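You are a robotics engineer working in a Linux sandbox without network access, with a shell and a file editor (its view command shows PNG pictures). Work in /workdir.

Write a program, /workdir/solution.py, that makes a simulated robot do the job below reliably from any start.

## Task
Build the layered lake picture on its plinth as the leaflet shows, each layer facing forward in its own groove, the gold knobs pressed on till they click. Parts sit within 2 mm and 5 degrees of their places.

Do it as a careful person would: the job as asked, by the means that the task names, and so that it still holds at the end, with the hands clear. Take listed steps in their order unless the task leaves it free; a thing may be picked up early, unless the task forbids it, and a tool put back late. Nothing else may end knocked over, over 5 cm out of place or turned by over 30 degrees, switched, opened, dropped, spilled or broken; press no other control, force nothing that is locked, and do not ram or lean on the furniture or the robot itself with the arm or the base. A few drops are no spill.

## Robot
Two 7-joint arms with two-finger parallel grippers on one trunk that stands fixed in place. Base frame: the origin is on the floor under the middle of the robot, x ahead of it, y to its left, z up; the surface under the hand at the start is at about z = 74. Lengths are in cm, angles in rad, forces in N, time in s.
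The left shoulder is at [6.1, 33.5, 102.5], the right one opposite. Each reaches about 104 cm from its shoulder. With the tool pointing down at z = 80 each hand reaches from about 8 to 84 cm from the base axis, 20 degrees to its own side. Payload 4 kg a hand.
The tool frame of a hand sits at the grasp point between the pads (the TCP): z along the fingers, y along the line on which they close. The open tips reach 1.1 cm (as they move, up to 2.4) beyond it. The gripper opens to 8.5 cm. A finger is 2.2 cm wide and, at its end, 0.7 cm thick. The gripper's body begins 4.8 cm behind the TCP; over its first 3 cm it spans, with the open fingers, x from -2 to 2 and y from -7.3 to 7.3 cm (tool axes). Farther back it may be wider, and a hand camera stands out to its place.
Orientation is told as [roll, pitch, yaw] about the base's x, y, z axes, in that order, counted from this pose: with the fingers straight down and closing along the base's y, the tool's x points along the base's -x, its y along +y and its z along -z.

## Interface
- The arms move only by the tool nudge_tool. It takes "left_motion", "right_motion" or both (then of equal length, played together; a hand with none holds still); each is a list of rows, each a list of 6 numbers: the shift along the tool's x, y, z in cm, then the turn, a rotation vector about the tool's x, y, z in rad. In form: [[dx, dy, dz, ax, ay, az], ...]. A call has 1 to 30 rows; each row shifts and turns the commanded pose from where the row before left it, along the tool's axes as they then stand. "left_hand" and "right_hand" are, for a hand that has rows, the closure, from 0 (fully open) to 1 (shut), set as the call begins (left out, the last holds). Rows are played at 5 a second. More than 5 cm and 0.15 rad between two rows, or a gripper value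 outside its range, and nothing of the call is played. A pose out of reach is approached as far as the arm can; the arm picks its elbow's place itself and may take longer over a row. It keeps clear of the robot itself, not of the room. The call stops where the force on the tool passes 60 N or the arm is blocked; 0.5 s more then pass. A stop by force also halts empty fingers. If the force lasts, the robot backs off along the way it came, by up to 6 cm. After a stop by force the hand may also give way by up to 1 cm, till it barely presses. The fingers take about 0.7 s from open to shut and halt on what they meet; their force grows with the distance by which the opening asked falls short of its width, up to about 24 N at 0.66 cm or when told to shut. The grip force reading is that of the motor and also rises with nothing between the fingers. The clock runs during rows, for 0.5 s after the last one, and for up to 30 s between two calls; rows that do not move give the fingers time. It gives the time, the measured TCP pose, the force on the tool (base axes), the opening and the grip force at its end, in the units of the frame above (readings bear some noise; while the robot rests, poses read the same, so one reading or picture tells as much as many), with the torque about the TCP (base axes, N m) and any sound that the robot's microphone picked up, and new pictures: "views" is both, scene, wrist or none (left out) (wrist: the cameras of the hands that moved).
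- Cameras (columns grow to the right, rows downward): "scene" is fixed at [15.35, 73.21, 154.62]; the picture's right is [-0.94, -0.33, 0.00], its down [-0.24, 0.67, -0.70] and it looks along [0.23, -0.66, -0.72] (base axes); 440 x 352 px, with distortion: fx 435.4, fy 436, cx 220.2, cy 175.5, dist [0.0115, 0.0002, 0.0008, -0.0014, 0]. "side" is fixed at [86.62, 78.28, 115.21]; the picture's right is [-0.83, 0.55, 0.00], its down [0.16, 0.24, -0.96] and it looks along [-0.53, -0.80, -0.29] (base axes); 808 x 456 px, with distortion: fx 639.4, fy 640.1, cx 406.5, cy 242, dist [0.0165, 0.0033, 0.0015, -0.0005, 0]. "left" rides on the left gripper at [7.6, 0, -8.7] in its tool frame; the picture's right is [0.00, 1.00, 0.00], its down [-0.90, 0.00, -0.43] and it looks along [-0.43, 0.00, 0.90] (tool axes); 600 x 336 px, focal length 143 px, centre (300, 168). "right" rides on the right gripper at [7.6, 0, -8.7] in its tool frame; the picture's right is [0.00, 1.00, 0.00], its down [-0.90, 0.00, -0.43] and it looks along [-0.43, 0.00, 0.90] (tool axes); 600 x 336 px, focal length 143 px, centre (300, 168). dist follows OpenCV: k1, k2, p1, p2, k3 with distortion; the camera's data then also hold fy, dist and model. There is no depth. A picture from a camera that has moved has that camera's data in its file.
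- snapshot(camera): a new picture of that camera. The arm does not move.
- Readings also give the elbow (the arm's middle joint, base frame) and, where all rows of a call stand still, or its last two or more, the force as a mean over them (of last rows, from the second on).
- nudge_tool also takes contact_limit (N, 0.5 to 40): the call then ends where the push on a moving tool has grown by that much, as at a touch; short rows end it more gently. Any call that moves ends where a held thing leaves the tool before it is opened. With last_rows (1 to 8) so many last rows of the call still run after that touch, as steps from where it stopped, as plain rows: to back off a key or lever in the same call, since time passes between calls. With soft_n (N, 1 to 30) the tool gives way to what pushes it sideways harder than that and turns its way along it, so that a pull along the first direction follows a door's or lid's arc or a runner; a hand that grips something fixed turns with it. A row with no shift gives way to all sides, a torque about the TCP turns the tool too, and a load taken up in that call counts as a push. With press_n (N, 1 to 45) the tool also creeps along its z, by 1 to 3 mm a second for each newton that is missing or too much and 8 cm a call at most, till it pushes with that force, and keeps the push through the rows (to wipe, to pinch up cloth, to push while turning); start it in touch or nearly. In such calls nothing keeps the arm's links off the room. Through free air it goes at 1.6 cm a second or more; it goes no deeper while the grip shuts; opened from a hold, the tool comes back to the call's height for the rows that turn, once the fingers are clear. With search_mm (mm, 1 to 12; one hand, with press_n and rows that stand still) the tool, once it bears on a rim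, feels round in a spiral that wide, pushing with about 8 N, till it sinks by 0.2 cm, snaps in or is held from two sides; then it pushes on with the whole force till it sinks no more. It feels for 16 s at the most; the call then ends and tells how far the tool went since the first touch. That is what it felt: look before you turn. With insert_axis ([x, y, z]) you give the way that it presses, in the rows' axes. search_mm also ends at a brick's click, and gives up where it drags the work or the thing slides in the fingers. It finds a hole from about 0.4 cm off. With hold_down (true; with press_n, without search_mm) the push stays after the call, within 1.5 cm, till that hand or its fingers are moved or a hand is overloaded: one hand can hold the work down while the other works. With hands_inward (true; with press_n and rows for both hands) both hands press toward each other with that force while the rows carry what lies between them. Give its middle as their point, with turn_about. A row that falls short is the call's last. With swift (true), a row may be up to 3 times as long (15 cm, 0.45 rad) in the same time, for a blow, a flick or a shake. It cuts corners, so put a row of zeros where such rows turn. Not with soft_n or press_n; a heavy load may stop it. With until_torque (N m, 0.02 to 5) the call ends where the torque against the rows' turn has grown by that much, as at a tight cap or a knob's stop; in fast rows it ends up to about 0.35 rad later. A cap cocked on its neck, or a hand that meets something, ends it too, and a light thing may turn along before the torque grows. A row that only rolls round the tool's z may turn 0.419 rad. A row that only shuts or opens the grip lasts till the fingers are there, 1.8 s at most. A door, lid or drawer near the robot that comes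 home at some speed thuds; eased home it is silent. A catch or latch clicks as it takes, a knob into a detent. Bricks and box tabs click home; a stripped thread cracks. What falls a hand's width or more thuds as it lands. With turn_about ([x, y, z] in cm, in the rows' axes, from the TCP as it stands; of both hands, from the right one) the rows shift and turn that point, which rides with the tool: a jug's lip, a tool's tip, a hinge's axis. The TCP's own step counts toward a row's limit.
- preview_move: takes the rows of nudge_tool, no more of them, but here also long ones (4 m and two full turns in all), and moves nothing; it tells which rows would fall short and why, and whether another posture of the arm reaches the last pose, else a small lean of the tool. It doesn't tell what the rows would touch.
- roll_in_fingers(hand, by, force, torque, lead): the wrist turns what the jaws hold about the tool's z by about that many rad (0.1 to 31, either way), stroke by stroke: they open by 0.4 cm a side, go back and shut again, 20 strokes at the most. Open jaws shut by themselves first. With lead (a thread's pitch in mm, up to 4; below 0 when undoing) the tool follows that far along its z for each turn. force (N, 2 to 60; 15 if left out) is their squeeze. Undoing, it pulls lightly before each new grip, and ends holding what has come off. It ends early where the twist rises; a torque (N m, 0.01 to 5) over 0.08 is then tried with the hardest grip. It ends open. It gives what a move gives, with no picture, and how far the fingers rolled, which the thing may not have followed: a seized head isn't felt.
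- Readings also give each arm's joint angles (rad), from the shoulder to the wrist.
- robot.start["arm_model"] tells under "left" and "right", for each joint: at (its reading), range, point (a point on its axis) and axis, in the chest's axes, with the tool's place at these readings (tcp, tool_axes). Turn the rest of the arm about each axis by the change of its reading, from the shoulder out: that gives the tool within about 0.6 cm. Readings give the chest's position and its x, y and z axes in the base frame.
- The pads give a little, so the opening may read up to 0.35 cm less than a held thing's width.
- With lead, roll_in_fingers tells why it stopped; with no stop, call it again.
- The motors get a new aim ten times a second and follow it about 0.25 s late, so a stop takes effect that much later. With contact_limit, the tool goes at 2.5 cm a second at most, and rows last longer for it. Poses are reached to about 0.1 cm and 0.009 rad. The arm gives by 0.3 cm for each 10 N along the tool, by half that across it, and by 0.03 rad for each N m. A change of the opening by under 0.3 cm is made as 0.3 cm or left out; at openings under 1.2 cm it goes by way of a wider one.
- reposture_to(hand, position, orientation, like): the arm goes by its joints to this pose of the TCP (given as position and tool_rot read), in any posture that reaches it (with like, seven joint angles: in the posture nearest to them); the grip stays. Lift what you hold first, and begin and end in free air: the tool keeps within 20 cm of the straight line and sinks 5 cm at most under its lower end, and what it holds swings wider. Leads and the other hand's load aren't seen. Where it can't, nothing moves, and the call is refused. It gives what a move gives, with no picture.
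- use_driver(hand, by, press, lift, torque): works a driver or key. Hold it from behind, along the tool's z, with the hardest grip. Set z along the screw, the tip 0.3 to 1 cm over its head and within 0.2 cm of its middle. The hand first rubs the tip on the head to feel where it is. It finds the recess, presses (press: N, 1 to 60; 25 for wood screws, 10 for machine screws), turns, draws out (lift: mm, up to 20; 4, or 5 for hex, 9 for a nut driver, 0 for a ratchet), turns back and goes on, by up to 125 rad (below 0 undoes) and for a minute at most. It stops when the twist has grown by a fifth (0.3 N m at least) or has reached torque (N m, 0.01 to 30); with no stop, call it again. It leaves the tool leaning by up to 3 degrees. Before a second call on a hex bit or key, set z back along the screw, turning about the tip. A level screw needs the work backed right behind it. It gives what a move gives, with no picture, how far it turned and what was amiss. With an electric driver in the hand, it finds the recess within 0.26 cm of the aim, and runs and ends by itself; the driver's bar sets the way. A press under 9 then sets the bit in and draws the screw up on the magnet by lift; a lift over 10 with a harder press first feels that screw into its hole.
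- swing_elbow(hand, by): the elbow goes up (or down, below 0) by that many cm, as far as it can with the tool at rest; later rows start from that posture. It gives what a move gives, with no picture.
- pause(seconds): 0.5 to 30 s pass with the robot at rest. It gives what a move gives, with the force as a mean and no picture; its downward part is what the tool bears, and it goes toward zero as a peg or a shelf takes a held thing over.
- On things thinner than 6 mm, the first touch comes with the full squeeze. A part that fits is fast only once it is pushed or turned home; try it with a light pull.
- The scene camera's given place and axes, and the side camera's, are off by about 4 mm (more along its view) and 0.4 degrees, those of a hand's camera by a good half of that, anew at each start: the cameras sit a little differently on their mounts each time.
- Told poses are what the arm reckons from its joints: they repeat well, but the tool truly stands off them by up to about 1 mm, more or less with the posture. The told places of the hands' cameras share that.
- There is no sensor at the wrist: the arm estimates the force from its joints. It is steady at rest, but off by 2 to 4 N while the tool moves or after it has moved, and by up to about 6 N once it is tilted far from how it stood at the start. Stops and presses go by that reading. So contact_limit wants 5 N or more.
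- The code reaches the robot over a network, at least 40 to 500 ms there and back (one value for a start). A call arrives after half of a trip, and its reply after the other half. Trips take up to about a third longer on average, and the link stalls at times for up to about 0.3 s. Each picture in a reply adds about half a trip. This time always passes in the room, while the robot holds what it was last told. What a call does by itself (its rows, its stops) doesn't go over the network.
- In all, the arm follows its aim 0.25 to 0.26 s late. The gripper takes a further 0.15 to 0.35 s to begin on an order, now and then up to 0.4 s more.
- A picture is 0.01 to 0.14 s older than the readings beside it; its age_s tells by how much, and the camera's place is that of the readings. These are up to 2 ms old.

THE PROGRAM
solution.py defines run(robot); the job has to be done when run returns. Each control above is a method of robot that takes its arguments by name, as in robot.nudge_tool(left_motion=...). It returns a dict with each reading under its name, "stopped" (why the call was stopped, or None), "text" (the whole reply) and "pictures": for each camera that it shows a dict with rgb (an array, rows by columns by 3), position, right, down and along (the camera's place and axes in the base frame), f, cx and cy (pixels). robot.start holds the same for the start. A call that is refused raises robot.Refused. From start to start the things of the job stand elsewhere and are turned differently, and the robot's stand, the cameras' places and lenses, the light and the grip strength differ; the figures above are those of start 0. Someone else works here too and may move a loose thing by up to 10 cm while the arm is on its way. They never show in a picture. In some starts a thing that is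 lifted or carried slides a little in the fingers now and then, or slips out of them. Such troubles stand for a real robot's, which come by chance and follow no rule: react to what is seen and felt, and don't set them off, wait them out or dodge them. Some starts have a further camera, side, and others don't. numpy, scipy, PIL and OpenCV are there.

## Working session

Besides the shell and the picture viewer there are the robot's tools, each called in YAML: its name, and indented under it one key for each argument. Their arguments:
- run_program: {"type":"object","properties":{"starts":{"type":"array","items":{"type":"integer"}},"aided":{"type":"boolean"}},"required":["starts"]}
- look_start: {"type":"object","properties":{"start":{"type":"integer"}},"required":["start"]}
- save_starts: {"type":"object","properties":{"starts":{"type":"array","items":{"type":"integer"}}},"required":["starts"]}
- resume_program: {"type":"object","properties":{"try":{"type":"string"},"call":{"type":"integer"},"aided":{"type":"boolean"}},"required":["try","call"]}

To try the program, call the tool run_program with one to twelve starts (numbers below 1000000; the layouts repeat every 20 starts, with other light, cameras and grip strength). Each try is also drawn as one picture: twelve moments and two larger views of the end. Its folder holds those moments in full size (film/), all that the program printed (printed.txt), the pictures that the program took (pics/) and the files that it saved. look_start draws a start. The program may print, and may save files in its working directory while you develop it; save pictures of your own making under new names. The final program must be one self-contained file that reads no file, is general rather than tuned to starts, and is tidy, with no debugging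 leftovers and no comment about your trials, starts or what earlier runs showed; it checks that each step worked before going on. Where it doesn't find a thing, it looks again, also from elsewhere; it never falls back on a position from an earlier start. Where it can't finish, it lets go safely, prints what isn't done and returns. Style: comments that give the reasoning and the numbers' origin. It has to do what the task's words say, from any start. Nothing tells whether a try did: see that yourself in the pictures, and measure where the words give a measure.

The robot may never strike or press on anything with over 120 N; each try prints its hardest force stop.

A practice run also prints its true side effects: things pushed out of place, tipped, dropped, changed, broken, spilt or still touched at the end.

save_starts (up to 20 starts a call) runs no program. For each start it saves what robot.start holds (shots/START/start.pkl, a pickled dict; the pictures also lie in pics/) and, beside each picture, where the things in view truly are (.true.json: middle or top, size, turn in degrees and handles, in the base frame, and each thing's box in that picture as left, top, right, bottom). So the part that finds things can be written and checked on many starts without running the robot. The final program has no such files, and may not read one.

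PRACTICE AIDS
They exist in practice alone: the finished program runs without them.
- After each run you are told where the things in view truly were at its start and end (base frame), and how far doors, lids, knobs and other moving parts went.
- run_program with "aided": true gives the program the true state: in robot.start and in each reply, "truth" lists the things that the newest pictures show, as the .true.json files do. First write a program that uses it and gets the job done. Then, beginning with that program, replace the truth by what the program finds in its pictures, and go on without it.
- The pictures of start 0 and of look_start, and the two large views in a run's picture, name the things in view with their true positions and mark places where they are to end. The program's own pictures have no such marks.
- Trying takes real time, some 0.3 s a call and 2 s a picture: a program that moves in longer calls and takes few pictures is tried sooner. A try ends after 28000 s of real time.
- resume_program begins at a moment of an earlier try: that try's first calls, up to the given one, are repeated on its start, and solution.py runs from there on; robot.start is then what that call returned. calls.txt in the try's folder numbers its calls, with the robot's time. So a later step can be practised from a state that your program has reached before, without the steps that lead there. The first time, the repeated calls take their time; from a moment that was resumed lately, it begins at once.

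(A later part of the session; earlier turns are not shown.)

```bash
cd /workdir && cat src/e_plan.py src/f_small.py
```

```text
# ---------------------------------------------------------------- the table from above

TABLE = 74.0                    # its height, from the robot's description
BOARD = (14.0, 12.5, 0.8)       # half sizes and thickness of the two white boards
CELL = 0.3
GRID = np.stack(np.meshgrid(np.arange(10, 85, CELL), np.arange(-66, 54, CELL), indexing="ij"), -1)


def level(z):
    return np.concatenate([GRID, np.full(GRID.shape[:2] + (1,), float(z))], -1)


def footprint(pose, half_x, half_y):
    local = (GRID - pose.p[:2]) @ pose.R[:2, :2]
    return (np.abs(local) < [half_x, half_y]).all(-1)


def near(point, radius):
    return np.linalg.norm(GRID - point[:2], axis=-1) < radius


def plan(view, image, z):
    """A picture's values as they would lie on a level plane; nan where that isn't in sight."""
    pixels = view.pixels(level(z))
    tips = view.pixels(view.tool([1.1, 0, 2.7]))[1]
    values = view.sample(pixels, np.asarray(image, np.float32))
    values[~view.inside(pixels) | (pixels[..., 1] > tips)] = np.nan
    return values


def tint(rgb):
    """Log red over green, log blue over green, log green: light only shifts the last."""
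    logs = np.log(np.asarray(rgb, np.float32) + 4)
    return np.stack([logs[..., 0] - logs[..., 1], logs[..., 2] - logs[..., 1], logs[..., 1]], -1)


def table_tint(view):
    """The table's tint: the greener of the two big pale surfaces, table and boards."""
    seen = plan(view, tint(cv2.blur(view.rgb, (3, 3))), TABLE)[GRID[..., 0] > 20]
    seen = seen[(np.abs(seen[:, :2]) < 0.3).all(1) & (seen[:, 2] > 4.2)]
    if len(seen) < 1000:
        raise Trouble("the table isn't in sight")
    return np.median(seen[seen[:, 0] < np.percentile(seen[:, 0], 15) + 0.04], 0)


class Colours:
    """What a picture's pixels are made of, judged against the table's tint."""

    def __init__(self, rgb, table):
        self.tint = tint(rgb) - table
        self.red, self.blue, self.light = np.moveaxis(self.tint, -1, 0)
        self.glare = rgb[..., 1] > 228          # only a sunlit board is this bright; it loses its tint
        self.strength = np.hypot(self.red - 0.06, self.blue + 0.02)
        self.hue = np.degrees(np.arctan2(self.blue + 0.02, self.red - 0.06))

    def dyed(self, low, high, strength):
        return (self.hue > low) & (self.hue < high) & (self.strength > strength)

    @property
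    def plain(self):                # bare table or board, in light or in shade
        return (self.strength < 0.15) & (self.light > -0.8)

    @property
    def table(self):
        return self.plain & (self.red < 0.04) & ~self.glare

    @property
    def wood(self):
        return self.dyed(-60, -25, 0.19)

    @property
    def teal(self):
        return (self.red < -0.05) & (self.light < -0.15) & (np.abs(self.blue) < 0.25)


def search(score, inner, outer, yaws=np.arange(0, 180, 3), within=None):
    """The level pose at which a shape fits a score map best, and how well (1 at most).

    inner and outer are rectangles (x, y, half x, half y). The score should be 1 in the
    inner ones and -1 in what the outer ones add to them.
    """
    score = np.nan_to_num(score).astype(np.float32)
    size = int(max(np.hypot(abs(x) + a, abs(y) + b) for x, y, a, b in outer) / CELL) + 1
    steps = np.arange(-size, size + 1) * CELL
    offsets = np.stack(np.meshgrid(steps, steps, indexing="ij"), -1)
    within = np.ones(score.shape, bool) if within is None else within
    rows, columns = np.nonzero(within)
    crop = tuple(slice(max(0, i.min() - size), i.max() + size + 1) for i in (rows, columns))
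    best = (-np.inf,)
    for yaw in np.radians(yaws):
        local = offsets @ about_z(yaw)[:2, :2]

        def cover(rectangles):
            return np.max([np.clip((r[2:] - np.abs(local - r[:2])) / CELL + 0.5, 0, 1).prod(-1)
                           for r in np.array(rectangles)], 0)

        core = cover(inner)
        rim = np.maximum(cover(outer) - core, 0)
        kernel = (core / core.sum() - rim / rim.sum()) / 2
        fit = cv2.filter2D(score[crop], -1, kernel.astype(np.float32), borderType=cv2.BORDER_CONSTANT)
        fit[~within[crop]] = -1
        at = np.unravel_index(fit.argmax(), fit.shape)
        if fit[at] > best[0]:
            best = (float(fit[at]), GRID[crop][at], yaw)
    return flat(*best[1], TABLE, best[2]), best[0]


def agreed(maps):
    """The least of several maps, each counting only where it shows something."""
    return np.fmin.reduce(maps)


def find_plinth(views, near_to=None):
    """The plinth by its wooden top; which way it faces is left open."""
    score = agreed([plan(v, v.colours.wood * 1.0 - v.colours.plain, TABLE + PLINTH[2]) for v in views])
    pose, fit = search(score, [(0, 0, *PLINTH[:2])], [(0, 0, PLINTH[0] + 1.8, PLINTH[1] + 1.8)],
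                       within=None if near_to is None else near(near_to, 14))
    return pose.raised(PLINTH[2]), fit


def find_board(views, within):
    """A white board, with its long sides' axis as x. What stands on it counts for nothing."""
    score = agreed([plan(v, v.colours.plain * 1.0 - 2 * v.colours.table, TABLE + BOARD[2]) for v in views])
    pose, fit = search(score, [(0, 0, *BOARD[:2])], [(0, 0, BOARD[0] + 1.5, BOARD[1] + 1.5)], within=within)
    return pose.raised(BOARD[2]), fit


def find_sides(views, within):
    """Sides standing in their holders: a teal top, either side of the pin, over a dark column."""
    top = TABLE + PLINTH[2] + PANEL[2]
    maps = [np.nan_to_num(plan(v, v.colours.teal, top - 0.1)) for v in views]
    maps += [plan(v, ~v.colours.plain | (v.colours.light < -0.25), top - down) for v in views for down in (4, 8)]
    score, found = 2 * agreed(maps) - 1, []
    within = within & ndimage.binary_dilation(score > 0, iterations=8)
    while within.any() and len(found) < 2:
        pose, fit = search(score, [(0, s * 1.9, PANEL[0], 1.1) for s in (-1, 1)],
                           [(0, s * 2.5, PANEL[0] + 1.2, 1.7) for s in (-1, 1)], np.arange(0, 180, 3), within)
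        if fit < 0.3:
            break
        within &= ~near(pose.p, 5)
        pose = pose.raised(PLINTH[2])
        # The grooves are on the side where the ribs' wood shows beside the teal.
        ribs = np.array([[0.8, y, PANEL[2] - 0.1] for y in np.arange(-2.8, 2.9, 0.2) if abs(y) > 1])
        ways = [pose, pose * flat(0, 0, 0, np.pi)]
        reds = [sum(v.sample(v.pixels(way(ribs)), v.colours.red).mean() for v in views) for way in ways]
        note("  side", pose.p, "%.2f" % fit, np.array(reds))
        found.append(ways[int(np.argmax(reds))])
    return found


def find_plate(views, away):
    """The top plate by its wooden frame round a plain window."""
    score = agreed([plan(v, v.colours.wood * 1.0 - v.colours.plain, TABLE + 2.0) for v in views])
    (x, y, _), (a, b) = PLATE, WINDOW
    bars = [(0, s * (y + b) / 2, x, (y - b) / 2) for s in (-1, 1)]
    bars += [(s * (x + a) / 2, 0, (x - a) / 2, y) for s in (-1, 1)]
    return search(score, bars, [(0, 0, x + 1.2, y + 1.2)], within=~away)


def find_rack(views, slots, board):
    """The rack by the top edges of the layers that still stand in these slots (-3 to 3)."""
    top = TABLE + BOARD[2] + LAYER[2]
    score = 2 * agreed([plan(v, ~v.colours.plain, top - 0.1) for v in views]) - 1
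    # The layers stand along the board's short sides, their fronts toward the robot.
    yaw = np.degrees(board.yaw + np.pi / 2) % 180 - 180
    pose, fit = search(score, [(0, RACK_PITCH * k, LAYER[0], 0.25) for k in slots],
                       [(0, RACK_PITCH * k, LAYER[0] + 1.5, 1.3) for k in slots],
                       yaw + np.arange(-6, 6.1, 1.5), near(board.p, 1.8))
    return pose.raised(BOARD[2]), fit


def layer_tint(views, pose):
    """The tint of a layer's top bar, from the views that see it from aside."""
    samples = []
    for view in views:
        eye = pose.inv(view.camera.p)
        bar = pose([[x, np.sign(eye[1]) * LAYER[1], LAYER[2] - 0.45] for x in np.arange(-6, 6.1, 0.5)])
        seen = view.shows(bar)
        if seen.sum() > 8:
            samples.append((abs(eye[1]) / eye[2], np.median(view.sample(view.pixels(bar[seen]), view.colours.tint), 0)))
    if not samples:
        raise Trouble("a layer isn't in sight")
    return max(samples, key=lambda sample: sample[0])[1]


def unlike(seen, name):
    """How far a tint is from a layer's; lightness counts less, as it depends on the shade."""
    return np.linalg.norm((seen - LAYERS[name]) * [1, 1, 0.3])


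# ---------------------------------------------------------------- knobs and roses

def rings(profile, n=24):
    """Points on circles about the z axis, one circle for each (radius, height)."""
    angle = np.arange(n) * 2 * np.pi / n
    return np.concatenate([np.c_[r * np.cos(angle), r * np.sin(angle), np.full(n, z)] for r, z in profile])


def along(axis, p=(0, 0, 0)):
    """A frame with this z axis and a level y axis."""
    heading, tilt = np.arctan2(axis[1], axis[0]), np.arccos(np.clip(axis[2], -1, 1))
    return Pose(p, about_z(heading) @ turn([0, tilt, 0]))


PEG = 1.3                                                 # the length of a rose's peg
LEVELS = TABLE + np.array([0, BOARD[2], PLINTH[2]])       # what a small part may rest on


class Knob:
    """A round part's frame lies at the end that goes first onto its seat; z runs to its top."""
    name, hues = "gold knob", (-95, -58)
    width, height = 1.9, 2.0            # between the pads; from end to end
    middle = 1.0                        # height of the coloured body's middle
    body = rings([(0.95, 0), (0.95, 1.7), (0.86, 1.91), (0.65, 2.0)])
    blur = np.full(len(body), 0.04)     # how far the outline may stray from these points
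    peg, solid = None, body
    flank = (0.0, 1.8)                  # from where to where the pads can bear on it
    rests = (0, 90)                     # the ways in which it can safely be put down, the best first
    tilts = (0, 90, 180)                # the ways in which it can rest on a level top


class PinkRose:
    name, hues = "pink rose", (0, 50)
    width, height, middle = 2.2, 2.6, 1.9
    body = rings([(0.88, 1.3), (1.15, 2.3), (0.6, 2.6)])
    blur = np.repeat([0.04, 0.15, 0.15], 24)        # the disc under the petals is truly round
    peg = rings([(0.29, 0), (0.29, 1.3)], 8)
    solid = np.r_[peg, rings([(0.88, 1.3), (1.1, 1.5), (1.1, 2.6)])]
    flank = (1.5, 2.6)
    rests = (62, 90, 114)                           # from 114 degrees it rolls over on its side
    tilts = (0, 62, 90, 180)


class GreenRose(PinkRose):
    name, hues = "green rose", (-100, -62)


class Outline:
    """The blob of a small part's colour round a point in a picture, enlarged for finer edges."""
    ZOOM = 3
    WAYS = rings([(1, 0)])[:, :2]

    def __init__(self, view, point, kind, table):
        self.view = view
        self.scale = self.ZOOM * view.f / view.camera.inv(point)[2]        # enlarged pixels per cm
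        half = int(3.6 * self.scale)
        self.corner = view.pixels(point) - half / self.ZOOM
        steps = np.arange(2 * half + 1) / self.ZOOM
        self.colours = Colours(view.sample(self.corner + np.stack(np.meshgrid(steps, steps), -1)), table)
        self.wood = self.colours.dyed(-62, -20, 0.16)
        dyed = ndimage.binary_opening(self.colours.dyed(*kind.hues, 0.24), iterations=2)
        blobs, _ = ndimage.label(ndimage.binary_closing(dyed, iterations=2))
        rows, columns = np.indices(blobs.shape)
        shares = np.bincount(blobs[np.hypot(rows - half, columns - half) < 1.6 * self.scale])
        shares[0] = 0
        self.mask = ndimage.binary_fill_holes(blobs == shares.argmax()) & (shares.max() > 0)
        self.area = self.mask.sum() / self.scale ** 2
        if self.mask.any():
            self.reach = (np.argwhere(self.mask)[:, ::-1] @ self.WAYS.T).max(0) + 0.5

    def pixels(self, points):
        return (self.view.pixels(points) - self.corner) * self.ZOOM

    def drawn(self, points):
        hull = cv2.convexHull(np.round(self.pixels(points) * 16).astype(np.int32))
        return cv2.fillConvexPoly(np.zeros(self.mask.shape, np.uint8), hull, 1, shift=4) > 0

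    def equations(self, pose, kind):
        """For each way out of the blob: how a shift moves the model's outline, and how far it has to go."""
        world = pose(kind.body)
        reach = self.pixels(world) @ self.WAYS.T
        outermost = reach.argmax(0)
        middle = pose([0, 0, kind.middle])
        slopes = (self.pixels(middle + 0.01 * np.eye(3)) - self.pixels(middle)) / 0.01
        return np.c_[self.WAYS @ slopes.T, self.reach - reach.max(0)] / (kind.blur[outermost, None] * self.scale)

    def mismatch(self, pose, kind):
        """The area (square cm) on which picture and model disagree, less what speaks for the model."""
        body = self.drawn(pose(kind.body))
        wrong = (body ^ self.mask).sum() / self.scale ** 2
        facing = unit(pose.p - self.view.camera.p) @ pose.R[:, 2]       # 1 if the lower end faces the camera
        if kind.peg is None:
            # A knob's hole is far darker than the face round it.
            hole, face = (np.median(self.view.sample(self.pixels(pose(rings([(r, 0)], 8))), self.colours.light))
                          for r in (0.12, 0.68))
            return wrong - 4 * max(facing - 0.1, 0) * (min(face - hole, 1.0) - 0.3)
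        # A peg is a thin strip of wood; wood that goes on beside it is something else.
        free = ~body | (facing > 0)
        peg = self.drawn(pose(kind.peg)) & free
        beside = self.drawn(pose(kind.peg * [2.6, 2.6, 1])) & free & ~peg
        score = (peg & ~self.wood).sum() - (peg & self.wood).sum() + (beside & self.wood).sum()
        return wrong + 2 * score / self.scale ** 2


def fit_small(outlines, kind, middle, axis):
    """The pose with this axis that fits the outlines best."""
    pose = along(axis, middle - kind.middle * axis)
    for _ in range(3):
        rows = np.concatenate([outline.equations(pose, kind) for outline in outlines])
        weight = 1 / np.sqrt(1 + (rows[:, 3:] / 2) ** 2)
        pose = pose.shifted(np.linalg.lstsq(rows[:, :3] * weight, rows[:, 3] * weight[:, 0], rcond=0.02)[0])
    return pose


def lowest(pose, kind):
    return pose(kind.solid)[:, 2].min()


def pose_small(outlines, kind, middle):
    """Try the ways in which the part can rest. Returns the best pose, its cost and its lead over any unlike one."""
    def trial(tilt, heading):
        pose = fit_small(outlines, kind, middle, tilted(tilt, heading))
        afloat = max(np.abs(LEVELS - lowest(pose, kind)).min() - 0.3, 0)
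        return np.mean([outline.mismatch(pose, kind) for outline in outlines]) + 2 * afloat, tilt, heading, pose

    trials = [trial(tilt, heading) for tilt in kind.tilts for heading in range(0, 360 if 0 < tilt < 180 else 1, 15)]
    _, tilt, heading, _ = min(trials, key=lambda t: t[0])
    cost, _, _, pose = min((trial(tilt, heading + more) for more in range(-9, 10, 3)), key=lambda t: t[0])
    rival = min(t[0] for t in trials if t[3].R[:, 2] @ pose.R[:, 2] < 0.5)
    return pose, cost, rival - cost


def goldness(outlines):
    """Above 0 for a knob, below for the green rose: their hues are close, but the knob is redder."""
    colours = np.concatenate([o.colours.tint[ndimage.binary_erosion(o.mask, iterations=5)] for o in outlines])
    bright = colours[colours[:, 2] >= np.median(colours[:, 2])]
    return np.median(bright[:, 0] + 0.2 * bright[:, 1]) - 0.11


def small_spots(view, kind, boxes, middle):
    """Where blobs of about this part's colour and size lie on the table, the likeliest first."""
    colours = view.colours
    blobs, _ = ndimage.label(ndimage.binary_opening(colours.dyed(*kind.hues, 0.25), np.ones((2, 2))))
    spots = []
    for number, window in enumerate(ndimage.find_objects(blobs), 1):
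        pixels = np.argwhere(blobs[window] == number) + [window[0].start, window[1].start]
        pixel = pixels.mean(0)[::-1]
        if view.rays(pixel)[2] > -0.2:
            continue
        point = view.on_level(pixel, TABLE + 1.7)
        area = len(pixels) * (view.camera.inv(point)[2] / view.f) ** 2
        if 1.2 < area < 12 and len(pixels) > 0.35 * blobs[window].size and view.shows(point[None], boxes, 0)[0]:
            red, blue, _ = np.median(colours.tint[tuple(pixels.T)], 0)
            gold = red + 0.2 * blue > 0.11
            other = kind is not PinkRose and gold != (kind is Knob)
            spots.append((np.linalg.norm(point[:2] - middle) + 25 * other, point))
    return [point for cost, point in sorted(spots, key=lambda spot: spot[0]) if cost < 75]


# ---------------------------------------------------------------- room for the gripper

def filled(low, high, spacing):
    """Points through a box and through its mirror image across the tool's y."""
    steps = [np.linspace(a, b, int(np.ceil((b - a) / spacing)) + 1) for a, b in zip(low, high)]
    points = np.stack(np.meshgrid(*steps), -1).reshape(-1, 3)
    return np.r_[points, points * [1, -1, 1]]


def finger_points(width, opening):
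    """The pads and the links behind them, all the way from this opening to a part's width."""
    near, far, tip = width / 2 + 0.1, opening / 2, finger_reach(width)
    return np.r_[filled([-1.1, near, tip - 2], [1.1, far + 0.66, tip], 0.7),
                 filled([-0.7, far + 1.35, tip - 2], [0.7, far + 1.35, tip - 0.65], 0.7)]


# Linkage, body, camera, the box opposite it and the wrist, from the description and from pictures of the hand.
BODY = np.r_[filled([-2, 0, -4.8], [2, 4.5, -1.3], 1.5), filled([-2, 0, -8.5], [2, 7.3, -4.8], 2),
             filled([4, 0, -11.5], [9.7, 4.5, -8.5], 2), filled([-5.6, 0, -12.5], [-4, 3, -8.5], 2),
             rings([(4.5, z) for z in (-8.5, -10.5, -13, -16)] + [(7, z) for z in range(-19, -38, -3)], 12)]


def clearance(points, boxes):
    return min(points[:, 2].min() - TABLE, *(box.distance(points).min() for box in boxes))


class Ground:
    """What the pictures show of the other loose things round a small part."""

    def __init__(self, views, pose, kind):
        self.maps = []
        for view in views:
            # 1 for bare ground, -1 for a thing, 0 for the part itself and for deep shade.
            colours = view.colours
            marks = np.float32(colours.strength < 0.15) * (colours.light > -1.6) - (colours.strength > 0.2)
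            own = cv2.convexHull(np.round(view.pixels(pose(kind.solid * [1.25, 1.25, 1]))).astype(np.int32))
            self.maps.append((view, cv2.fillConvexPoly(marks, own, 0)))

    def occupied(self, points):
        """How many points may lie in a thing: no picture shows bare ground behind them, and some show a thing."""
        points = points[points[:, 2] < TABLE + 3.5]
        bare, thing = np.zeros((2, len(points)), bool)
        for view, marks in self.maps if len(points) else []:
            pixels = view.pixels(points)
            seen = view.sample(pixels[:, None], marks)[:, 0] * view.inside(pixels)
            bare |= seen > 0.5
            thing |= seen < -0.5
        return (thing & ~bare).sum()


def round_grips(kind, lean):
    """Tool poses in a round part's frame at this lean, each with its flaw: the less it holds, the more."""
    tip, grips = finger_reach(kind.width), []
    flank = np.linspace([0, 0, kind.flank[0]], [0, 0, kind.flank[1]], 20)
    for across in (0, 0.4, -0.4, 0.8, -0.8):
        for depth in np.arange(-0.3, 1.7, 0.15):
            grip = hand_down(flank.mean(0), 0, lean) * Pose([across, 0, depth - tip])
            local = grip.inv(flank)
            held = np.ptp(kind.flank) * ((np.abs(local[:, 0]) < 1.1) & (local[:, 2] < tip)).mean()
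            if held > 0.55:
                grips.append((2 * (np.ptp(kind.flank) - held) - depth + abs(across), grip))
    return sorted(grips, key=lambda grip: grip[0])


def end_grips(yaw):
    """A lying knob can also be taken by its two ends, though only to be laid down elsewhere."""
    middle = Pose([0, 0, Knob.middle], turn([0, np.pi / 2, 0]) @ about_z(yaw + np.pi / 2))
    return sorted(((1.5 - depth + abs(across), middle * Pose([across, 0, depth - finger_reach(Knob.height)]))
                   for depth in (0.7, 0.3) for across in (0, 0.4, -0.4, 0.8, -0.8)), key=lambda grip: grip[0])


def self_clear(tool):
    """Whether the wrist, 31 cm behind the TCP, stays well off the robot's trunk."""
    return tool([0, 0, -31])[0] > 17


def tilted(tilt, heading):
    """The direction that is tilted from the vertical by so many degrees, toward a heading."""
    return about_z(np.radians(heading)) @ turn([0, np.radians(tilt), 0]) @ UP


def tilt_of(pose):
    return np.degrees(np.arccos(np.clip(pose.R[2, 2], -1, 1)))


def seen_shift(hand, view, kind, pose):
    """How far a small part is seen from this pose, across the line of sight; None if it isn't seen."""
    middle = pose([0, 0, kind.middle])
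    outline = Outline(view, middle, kind, hand.table)
    return fit_small([outline], kind, middle, pose.R[:, 2]).p - pose.p if outline.area > 1 else None


def pattern(spacing, radius):
    """Level shifts on a honeycomb, the nearest first."""
    steps = np.arange(-8, 9)
    points = [spacing * np.array([i + j / 2, j * np.sqrt(3) / 2, 0]) for i in steps for j in steps]
    return sorted((p for p in points if np.linalg.norm(p) < radius), key=lambda p: np.hypot(p[0], 1.3 * p[1]))
```

```bash
cd /workdir && cat src/m_builder.py
```

```text
# ---------------------------------------------------------------- the job

TOP = TABLE + PLINTH[2] + PANEL[2]      # of the sides' panels, once they stand in the plinth
CLEAR = TOP + 6.5                       # TCP height at which empty fingers pass over pins and knobs
SIDE_GRIPS = [(np.pi / 2, 1.4), (-np.pi / 2, 1.4), (0, 6.0), (np.pi, 6.0)]      # the tool's yaw, the width


def camera_over(point, z, yaw):
    """The tool pose, fingers down, that puts the camera at height z over the point."""
    pose = hand_down([0, 0, 0], yaw)
    return pose.shifted([point[0], point[1], z] - pose.R @ MOUNT.p)


def refine(views, pose, edges, spread, reaches=(6, 3, 1.5), boxes=()):
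    """Fit a thing's pose to the pictures; spread is its expected error along and about its axes."""
    fit = Fit(views, lambda x: [(v.camera, pose.moved(x)) for v in views], edges, np.zeros(6),
              np.maximum(spread, 1e-4), reaches, boxes)
    return pose.moved(fit.x), fit


class Builder:
    def __init__(self, robot):
        self.right, self.left = Hand(robot, "right"), Hand(robot, "left")
        self.parked, self.calibrated = set(), set()
        self.plinth = self.board = self.rack_board = self.plate = None
        self.built = []                 # (pose, low, high) of what stands on the plinth, in its frame
        self.marks = []                 # (pose, edges) of those things that help to measure it
        self.trim = {}                  # the shift that let the last layer in, for each way of holding it
        self.rack = {}                  # each layer's slot in the rack
        self.rack_pose = None
        self.crowns = []                # (seat, height) of the knobs and roses in their places
        self.overview, self.emptied = None, []      # the last high picture, and spots cleared since
        self.misses = []                # tool poses at which a knob or rose could not be gripped
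        self.leaflet_x = None

    # ---- hands

    def park(self, hand):
        """Out to its own side, clear of the other arm and of the work."""
        if hand not in self.parked:
            shoulder = hand.chain.points[1]
            place = [shoulder[0] + 36, shoulder[1] + np.copysign(18, shoulder[1]), TOP + 19]
            hand.travel(self.easiest(hand, [hand_down(place, k * np.pi / 4) for k in range(8)]), CLEAR + 4)
            self.parked.add(hand)

    def other(self, hand):
        return self.left if hand is self.right else self.right

    def use(self, hand):
        self.park(self.other(hand))
        self.parked.discard(hand)
        if hand not in self.calibrated and self.plinth:
            self.calibrate(hand)

    @staticmethod
    def effort(hand, poses):
        """How far the last joint has to turn, and the tool to lean, to pass these poses; inf if out of reach."""
        postures = [hand.chain.posture(pose, margin=0.25) for pose in poses]
        if any(q is None for q in postures):
            return np.inf
        rolls = np.array([hand.q[6] + hand.q[2]] + [q[6] for q in postures])
        awkward = 4 * np.maximum(np.abs(rolls[1:]) - 2.2, 0).sum() + 30 * any(q[2] for q in postures)
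        return np.abs(np.diff(rolls)).sum() + awkward + 100 * max(1 + pose.R[2, 2] for pose in poses)

    def easiest(self, hand, options, poses=lambda option: [option], extra=0.0):
        efforts = np.array([self.effort(hand, poses(option)) for option in options]) + extra
        if not options or efforts.min() == np.inf:
            raise Awkward("out of the %s hand's reach" % hand.side)
        return options[int(efforts.argmin())]

    def look_down(self, hand, point, z, yaws=np.arange(8) * np.pi / 4):
        """A picture from over the point; from lower down if the arm can't hold the camera so high."""
        poses = [camera_over(point, z, yaw) for yaw in yaws]
        poses = [pose.at_height(min(pose.p[2], hand.chain.ceiling(pose) - 1)) for pose in poses]
        lowest = min(z + MOUNT.p[2], max(pose.p[2] for pose in poses)) - 3
        hand.travel(self.easiest(hand, [pose for pose in poses if pose.p[2] > max(lowest, CLEAR - 2)]), hand.safe)
        return hand.look()

    # ---- the plinth

    def boxes(self):
        return [Box(self.plinth * pose, low, high) for pose, low, high in self.built]

    def edges(self, view, pose):
        return plinth_edges(view, pose) + [e.placed(place) for place, more in self.marks for e in more(view, pose * place)]

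    def track_plinth(self, view, held=()):
        """Measure the plinth where it was last seen. False if it isn't there any more."""
        pose, fit = refine([view], self.plinth, self.edges, [0.5, 0.5, 0.05, 0, 0, 0.05],
                           boxes=self.boxes() + list(held))
        note("  plinth", view.index, fit.x[:3], "%.2f" % np.degrees(fit.x[5]), fit.error[:2], fit.count, fit.sought)
        if fit.share < 0.55 or fit.error[:2].max() > 0.1:
            return False
        self.plinth = pose.at_height(TABLE + PLINTH[2])
        return True

    def seek_plinth(self, hand):
        """Look for the plinth from high up, then measure it from nearer."""
        for shift in ([0, 0], [-6, -8], [-6, 8]):
            view = self.look_down(hand, self.plinth.p[:2] + shift, TOP + 27)
            pose, fit = find_plinth([view], self.plinth.p)
            last = self.plinth
            self.plinth = pose * flat(0, 0, 0, np.pi * (abs(wrap(pose.yaw - last.yaw)) > np.pi / 2))
            note("  sought plinth", pose.p, fit)
            if fit > 0.25 and self.track_plinth(view):
                return
            self.plinth = last
        raise Trouble("the plinth isn't to be seen")

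    def face_plinth(self, view):
        """Settle which way the plinth faces: its dark slots lie toward the back."""
        spots = np.array([[s * SLOT[0], y, -0.2] for s in (-1, 1) for y in np.arange(1.4, 3.1, 0.2)])
        ways = [self.plinth, self.plinth * flat(0, 0, 0, np.pi)]
        self.plinth = min(ways, key=lambda way: view.sample(view.pixels(way(spots)), view.colours.light).mean())

    def calibrate(self, hand):
        """Find how the camera sits on its mount, from three turns of the hand over the plinth."""
        for _ in range(3):
            away = self.plinth.p - hand.chain.points[0]
            yaws = np.arctan2(away[1], away[0]) - np.radians([70, 180, 290])
            views = []
            for yaw in yaws[::-1 if (hand.q[6] + hand.q[2]) < 0 else 1]:
                hand.travel(camera_over(self.plinth.p, TOP + 15.5, yaw), CLEAR)
                views.append(hand.look())
                if len(views) == 1 and not self.built:
                    self.plinth, _ = find_plinth(views, self.plinth.p)
                    self.face_plinth(views[0])
            guess = self.plinth
            # The mount is said to be off by about 3 mm and 0.3 degrees.
            fit = Fit(views, lambda x: [(v.told.moved(x[:6]), guess.moved(np.r_[x[6:9], 0, 0, x[9]])) for v in views],
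                      self.edges, np.zeros(10), [0.3] * 3 + [0.005] * 3 + [1, 1, 0.02, 0.1], (7, 4, 2, 1.5), self.boxes())
            note("cal", hand.side, MOUNT.R @ fit.x[:3], np.degrees(fit.x[3:6]), fit.x[6:9], fit.count, fit.sought)
            if fit.share > 0.75:
                hand.fix = Pose().moved(fit.x[:6])
                self.plinth = guess.moved(np.r_[fit.x[6:9], 0, 0, fit.x[9]])
                self.plinth.p[2] = TABLE + PLINTH[2]
                self.calibrated.add(hand)
                return
            self.seek_plinth(hand)
        raise Trouble("the %s camera could not be calibrated" % hand.side)

    def survey(self, hand):
        """Find the plinth and the two boards from high over the middle of the table."""
        for place in ([40, -4], [48, -14], [32, 4]):
            view = self.look_down(hand, place, TOP + 35, [0, -np.pi])
            plinth, plinth_fit = find_plinth([view])
            plate, plate_fit = find_plate([view], footprint(plinth, 10, 6.4))
            board, board_fit = find_board([view], near(plate.p, 14))
            rack, rack_fit = find_board([view], ~near(board.p, 25))
            note("survey", plinth.p, plinth_fit, plate.p, plate_fit, board.p, board_fit, rack.p, rack_fit)
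            if min(plinth_fit, plate_fit) > 0.45 and min(board_fit, rack_fit) > 0.3:
                self.plinth, self.board, self.rack_board = plinth, board, rack
                self.leaflet_x = board.p[0] + 16
                return
        raise Trouble("the plinth and the two boards aren't all to be seen")

    def hover(self, hand, pose_for, held_box):
        """Carry a part to pose_for(plinth), and look from there; follow the plinth if it has moved."""
        for _ in range(3):
            hand.travel(pose_for(self.plinth), hand.safe)
            view = hand.look()
            if self.track_plinth(view, held_box(view)):
                return view
            self.seek_plinth(hand)
        raise Trouble("the plinth can't be measured")

    # ---- the sides

    def board_views(self, hand, board):
        """Two pictures from over a board, and the board in them."""
        for _ in range(2):
            views = [self.look_down(hand, board.p[:2] + [6 * s, 3 * s], TOP + 27, [-np.pi / 2, np.pi / 2]) for s in (-1, 1)]
            found, fit = find_board(views, near(board.p, 14))
            note("  board", found.p, np.degrees(found.yaw), fit)
            if fit < 0.3:
                raise Trouble("a board isn't to be seen")
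            moved, board = np.linalg.norm(found.p - board.p), found
            if moved < 3:
                break
        return views, board

    def take_side(self, hand, slot):
        views, self.board = self.board_views(hand, self.board)
        sides = find_sides(views, footprint(self.board, *BOARD[:2]))
        if not sides:
            raise Trouble("no side stands on the board")
        side = min(sides, key=lambda side: np.linalg.norm(side.p - self.plinth.p))
        # The pads take the panel's back and the ribs, or, where the wrist can't turn so, its narrow ends.
        grips = [hand_down([RIB / 2, 0, PANEL[2] - 3.0 + finger_reach(width)], yaw) for yaw, width in SIDE_GRIPS]
        grip = self.easiest(hand, grips, lambda grip: [side * grip, self.plinth * slot * grip], np.array([0, 0, 15, 15]))
        width = SIDE_GRIPS[grips.index(grip)][1]
        end_on = self.easiest(hand, grips[:2], lambda look: [side * look, side * grip])
        for _ in range(3):
            hand.travel((side * end_on).raised(6), CLEAR, min(width + 2, 7.4))
            view = hand.look()
            side, fit = refine([view], side, side_edges, [0.4, 0.4, 0.05, 0.003, 0.003, 0.08])
            note("side seen", view.index, fit.x[:3], np.degrees(fit.x[3:]), fit.count, fit.sought)
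            if fit.share < 0.5:
                break
            if fit.share > 0.75:
                return self.take(hand, side, grip, width)
        raise Trouble("the side isn't where it was")

    def take(self, hand, part, grip, width, frail=False):
        """Come down on a part and grip it. Returns its pose in the tool's frame, and a picture."""
        goal, opening = part * grip, hand.width
        hand.travel(goal.raised(np.clip(hand.aim.p[2] - goal.p[2], 3.5, 6)), hand.aim.p[2])
        if hand.lower(goal.p[2], 0.5, 8):
            hand.move(hand.aim.raised(4))
            raise Trouble("the fingers met something on the way down")
        got = hand.pinch(width) if frail else hand.grip(0)
        note("  gripped %.2f %.0f N" % (got, hand.reply[hand.side + "_gripper_force"]))
        if abs(got - width) > 0.08 + 0.08 * width:
            hand.grip(opening)
            hand.move(hand.aim.raised(4))
            raise Trouble("the fingers closed to %.2f cm, not %.2f" % (got, width))
        hand.origin = goal, opening
        # The pads turn and centre the part; only its place along them stays as it was seen.
        view = hand.look()
        held = view.tool.inv * part
        return Pose(np.array([1, 0, 1]) * held.p + [0, grip.inv.p[1], 0], grip.inv.R), view

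    def held_pose(self, view, held, edges, spread):
        pose, fit = refine([view], view.tool * held, edges, spread, (7, 4, 2, 1.5))
        note("  held", view.index, fit.x[:3], np.degrees(fit.x[3:]), fit.count, fit.sought)
        return view.tool.inv * pose if fit.share > 0.5 else held

    def set_side(self, hand):
        # The far one first, so that the second needn't pass over it.
        slots = [flat(sign * SLOT[0], SLOT[1], 0, np.pi * (sign > 0)) for sign in (-1, 1)]
        slot = max((slot for slot in slots if not any(np.allclose(slot.p, pose.p) for pose, *_ in self.built)),
                   key=lambda slot: np.linalg.norm((self.plinth * slot).p - self.board.p))
        held, _ = self.take_side(hand, slot)
        width = hand.width
        hand.safe = CLEAR + 8.5
        hand.move((hand.aim.raised(2.4), 0.8))
        self.hover(hand, lambda plinth: (plinth * slot * held.inv).raised(TENON + 2.5),
                   lambda view: [Box(view.tool * held, *SIDE_BOX)])
        home = self.plinth * slot * held.inv
        # A touch beside the slot tells how far the side has slid in the pads.
        hand.move(home.shifted(0.5 * (self.plinth * slot).R[:, 0]).raised(TENON + 2.5))
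        rim = hand.touch(home.p[2] + TENON - 0.25)
        note("  rim %.2f" % (rim - home.p[2] - TENON))
        if not hand.feed(home, rim, rim - TENON + 0.1, pattern(0.13, 0.45)):
            raise Trouble("the side's tenon doesn't go into its slot")
        hand.press(10)
        note("  side depth %.2f" % (rim - hand.pose.p[2]))
        if rim - hand.pose.p[2] < TENON - 0.2:
            raise Trouble("the side sticks in its slot")
        hand.let_go(min(width + 2, 7.4), 6)
        self.built.append((slot, *SIDE_BOX))
        self.marks.append((slot, top_edges))
        self.track_plinth(hand.look())

    # ---- the layers

    def read_rack(self, hand, names):
        """Find the rack, and by their colours which of these layers stands in which slot."""
        views, self.rack_board = self.board_views(hand, self.rack_board)
        slots = [self.rack[name] for name in names] if self.rack else list(range(-3, 4))
        self.rack_pose, fit = find_rack(views, slots, self.rack_board)
        tints = [layer_tint(views, self.rack_pose * Pose([0, RACK_PITCH * k, 0])) for k in slots]
        costs = np.array([[unlike(seen, name) for seen in tints] for name in names])
        _, chosen = linear_sum_assignment(costs)
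        note("rack", self.rack_pose.p, np.degrees(self.rack_pose.yaw), fit, chosen, costs[np.arange(len(names)), chosen])
        if fit < 0.3:
            raise Trouble("the layers aren't to be seen in their rack")
        self.rack = {name: slots[k] for name, k in zip(names, chosen)}

    def take_layer(self, hand, name, groove):
        names = list(LAYERS)
        if self.rack_pose is None:
            self.read_rack(hand, names[names.index(name):])
        stand = Pose([0, RACK_PITCH * self.rack[name], 0])
        layer = self.rack_pose * stand
        # The top bar sits deep in the pads. A lean serves where the rack is too near for the elbow.
        grips = [hand_down([0, 0, LAYER[2] - depth], yaw, lean) * Pose([0, 0, -finger_reach(0)])
                 for yaw in (0, np.pi) for lean, depth in ((0, 2.8), (0.45, 2.1))]
        grip = self.easiest(hand, grips, lambda grip: [layer * grip, self.plinth * groove * grip])
        for _ in range(3):
            over = camera_over(layer.p, layer.p[2] + LAYER[2] + 15.5, (layer * grip).yaw - np.pi)
            hand.travel(over * Pose([0.3, 0, 0]), hand.aim.p[2] if _ else CLEAR, 1.7)
            view = hand.look()
            layer, fit = refine([view], layer, layer_edges, [0.6, 0.4, 0.3, 0.003, 0.002, 0.04], (7, 7, 3, 1.5))
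            layer = flat(*layer.p[:2], TABLE + BOARD[2], layer.yaw)
            note(name, view.index, fit.x[:3], np.degrees(fit.x[3:]), fit.error[:2], fit.count, fit.sought)
            if fit.share < 0.5:
                break
            if fit.share > 0.8 and fit.error[0] < 0.06:
                self.rack_pose = layer * stand.inv
                return self.take(hand, layer, grip, 2 * LAYER[1])
        self.rack_pose = None
        raise Trouble("the %s layer isn't where it was" % name)

    @staticmethod
    def corner_shift(view, held):
        """How far along its length the held layer's lower corner is seen from its place; None if unclear."""
        _, fit = refine([view], view.tool * held, layer_corner, [1, 0, 0, 0, 0, 0], (8, 3))
        return fit.x[0] if fit.share > 0.5 else None

    def set_layer(self, hand, name):
        groove = Pose([0, SLOT[1] + GROOVE_PITCH * (3 - list(LAYERS).index(name)), 0])
        held, _ = self.take_layer(hand, name, groove)
        hand.safe = CLEAR + 8.5
        hand.move((hand.aim.raised(1.6), 0.8))
        # From behind the plinth, the lower corner shows against the table and the frame is in sight.
        view = self.hover(hand, lambda plinth: plinth * Pose([0, 7.5, PANEL[2] + 3.5]) * held.inv,
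                          lambda view: [Box(view.tool * held, *LAYER_BOX)])
        note("  corner", self.corner_shift(view, held))
        self.slide_in(hand, self.plinth * groove, held, name)
        hand.safe = CLEAR
        self.built.append((groove, *LAYER_BOX))
        hand.move(hand.aim.raised(4))
        self.track_plinth(hand.look())

    def slide_in(self, hand, seat, held, name):
        """Lower a layer into its grooves; where it lands on a side, try a little further along or across."""
        way = held.R[0, 0] > 0
        # The fingers are thicker than the gap to the last layer, so they stop just over its top.
        tips = (seat * held.inv)([[-1.1, 0, finger_reach(0)], [1.1, 0, finger_reach(0)]])[:, 2].min()
        hand.move((seat * held.inv).raised(PANEL[2] + 3.5))
        for shift in [(0, 0), (0.13, 0), (-0.13, 0), (0.26, 0), (-0.26, 0), (0, 0.2), (0, -0.2),
                      (0.15, 0.2), (-0.15, -0.2), (0.15, -0.2), (-0.15, 0.2), (0.4, 0), (-0.4, 0)]:
            shift = self.trim.get(way, 0) + np.r_[shift, 0]
            home = seat * Pose(shift) * held.inv
            hand.move(home.at_height(hand.aim.p[2]))
            if not hand.lower(home.p[2] + PANEL[2] - 0.6, 0.3, 6) and not hand.lower(home.p[2] + TOP + 0.1 - tips, 0.5, 8):
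                self.trim[way] = shift / 2
                break
            note("  blocked", shift, hand.pose.p - home.p, hand.reply[hand.side + "_moment"])
            hand.move(hand.aim.at_height(max(hand.pose.p[2], home.p[2] + PANEL[2]) + 0.5))
        else:
            raise Trouble("the %s layer doesn't slide in" % name)
        hand.play([hand.aim] * 2, 1.3)
        hand.origin = None
        # If the shutting fingers meet nothing, the layer has run down to its seat; else they push it there.
        if hand.grip(0) > 0.12:
            over = hand.aim
            hand.grip(1.3)
            hand.move(over.raised(4))
            hand.grip(0)
            if hand.lower(over.p[2] - 0.2, 0.4, 12) and hand.pose.p[2] > over.p[2]:
                raise Trouble("the %s layer sticks in its grooves" % name)

    # ---- the top plate

    def set_plate(self, hand):
        seat = Pose([0, SLOT[1], PANEL[2] + PLATE[2]])
        view = self.look_down(hand, self.board.p, TOP + 24)
        plate, fit = find_plate([view], footprint(self.plinth, 10, 6.4))
        if fit < 0.45:
            raise Trouble("the top plate isn't to be seen")
        plate = plate.at_height(TABLE + 2.3)
        # The pads take the long edges, and end 0.6 cm under the plate. It fits either way round.
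        grips = [hand_down([0, 0, finger_reach(2 * PLATE[1]) - PLATE[2] - 0.6], yaw) for yaw in (0, np.pi)]
        ways = [(grip, seat * flat(0, 0, 0, yaw)) for grip in grips for yaw in (0, np.pi)]
        grip, seat = self.easiest(hand, ways, lambda way: [plate * way[0], self.plinth * way[1] * way[0]])
        hand.travel(plate * grip * Pose([-MOUNT.p[0] + 1, 0, -10]), CLEAR, 6.9)
        view = hand.look()
        plate, fit = refine([view], plate, plate_edges, [0.5, 0.5, 0.3, 0, 0, 0.05])
        note("plate", view.index, plate.p, fit.x[:3], np.degrees(fit.x[3:]), fit.count, fit.sought)
        if fit.share < 0.6:
            raise Trouble("the top plate isn't where it was")
        held, _ = self.take(hand, plate, grip, 2 * PLATE[1])
        hand.safe = CLEAR + 1
        hand.move((hand.aim.raised(1.6), 0.8))
        # The plate would hide the frame, so the camera looks from in front of its middle.
        aside = Pose([-(seat * held.inv)(MOUNT.p)[0], -8, PIN + 4])
        view = self.hover(hand, lambda plinth: plinth * aside * seat * held.inv,
                          lambda view: [Box(view.tool * held, *PLATE_BOX)])
        held = self.held_pose(view, held, held_plate_edges, [0.2, 0.1, 0.5, 0.01, 0.04, 0.01])
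        home = self.plinth * seat * held.inv
        hand.move(home.raised(PIN + 4), home.raised(PIN + 0.5))
        hand.look()
        hand.lower(home.p[2] - 0.3, 0.3)
        note("  plate depth", hand.pose.p - home.p)
        if hand.pose.p[2] > home.p[2] + 0.5:
            hand.look()
            hand.press(12, 2, search_mm=3)
        hand.press(10)
        note("  plate depth", hand.pose.p - home.p)
        hand.look()
        if hand.pose.p[2] > home.p[2] + 0.4:
            raise Trouble("the top plate didn't go down over the pins")
        hand.let_go(6.9, 6)
        self.built.append((seat, *PLATE_BOX))
        self.marks = [(seat, fitted_plate_edges)]
        self.track_plinth(hand.look())
```

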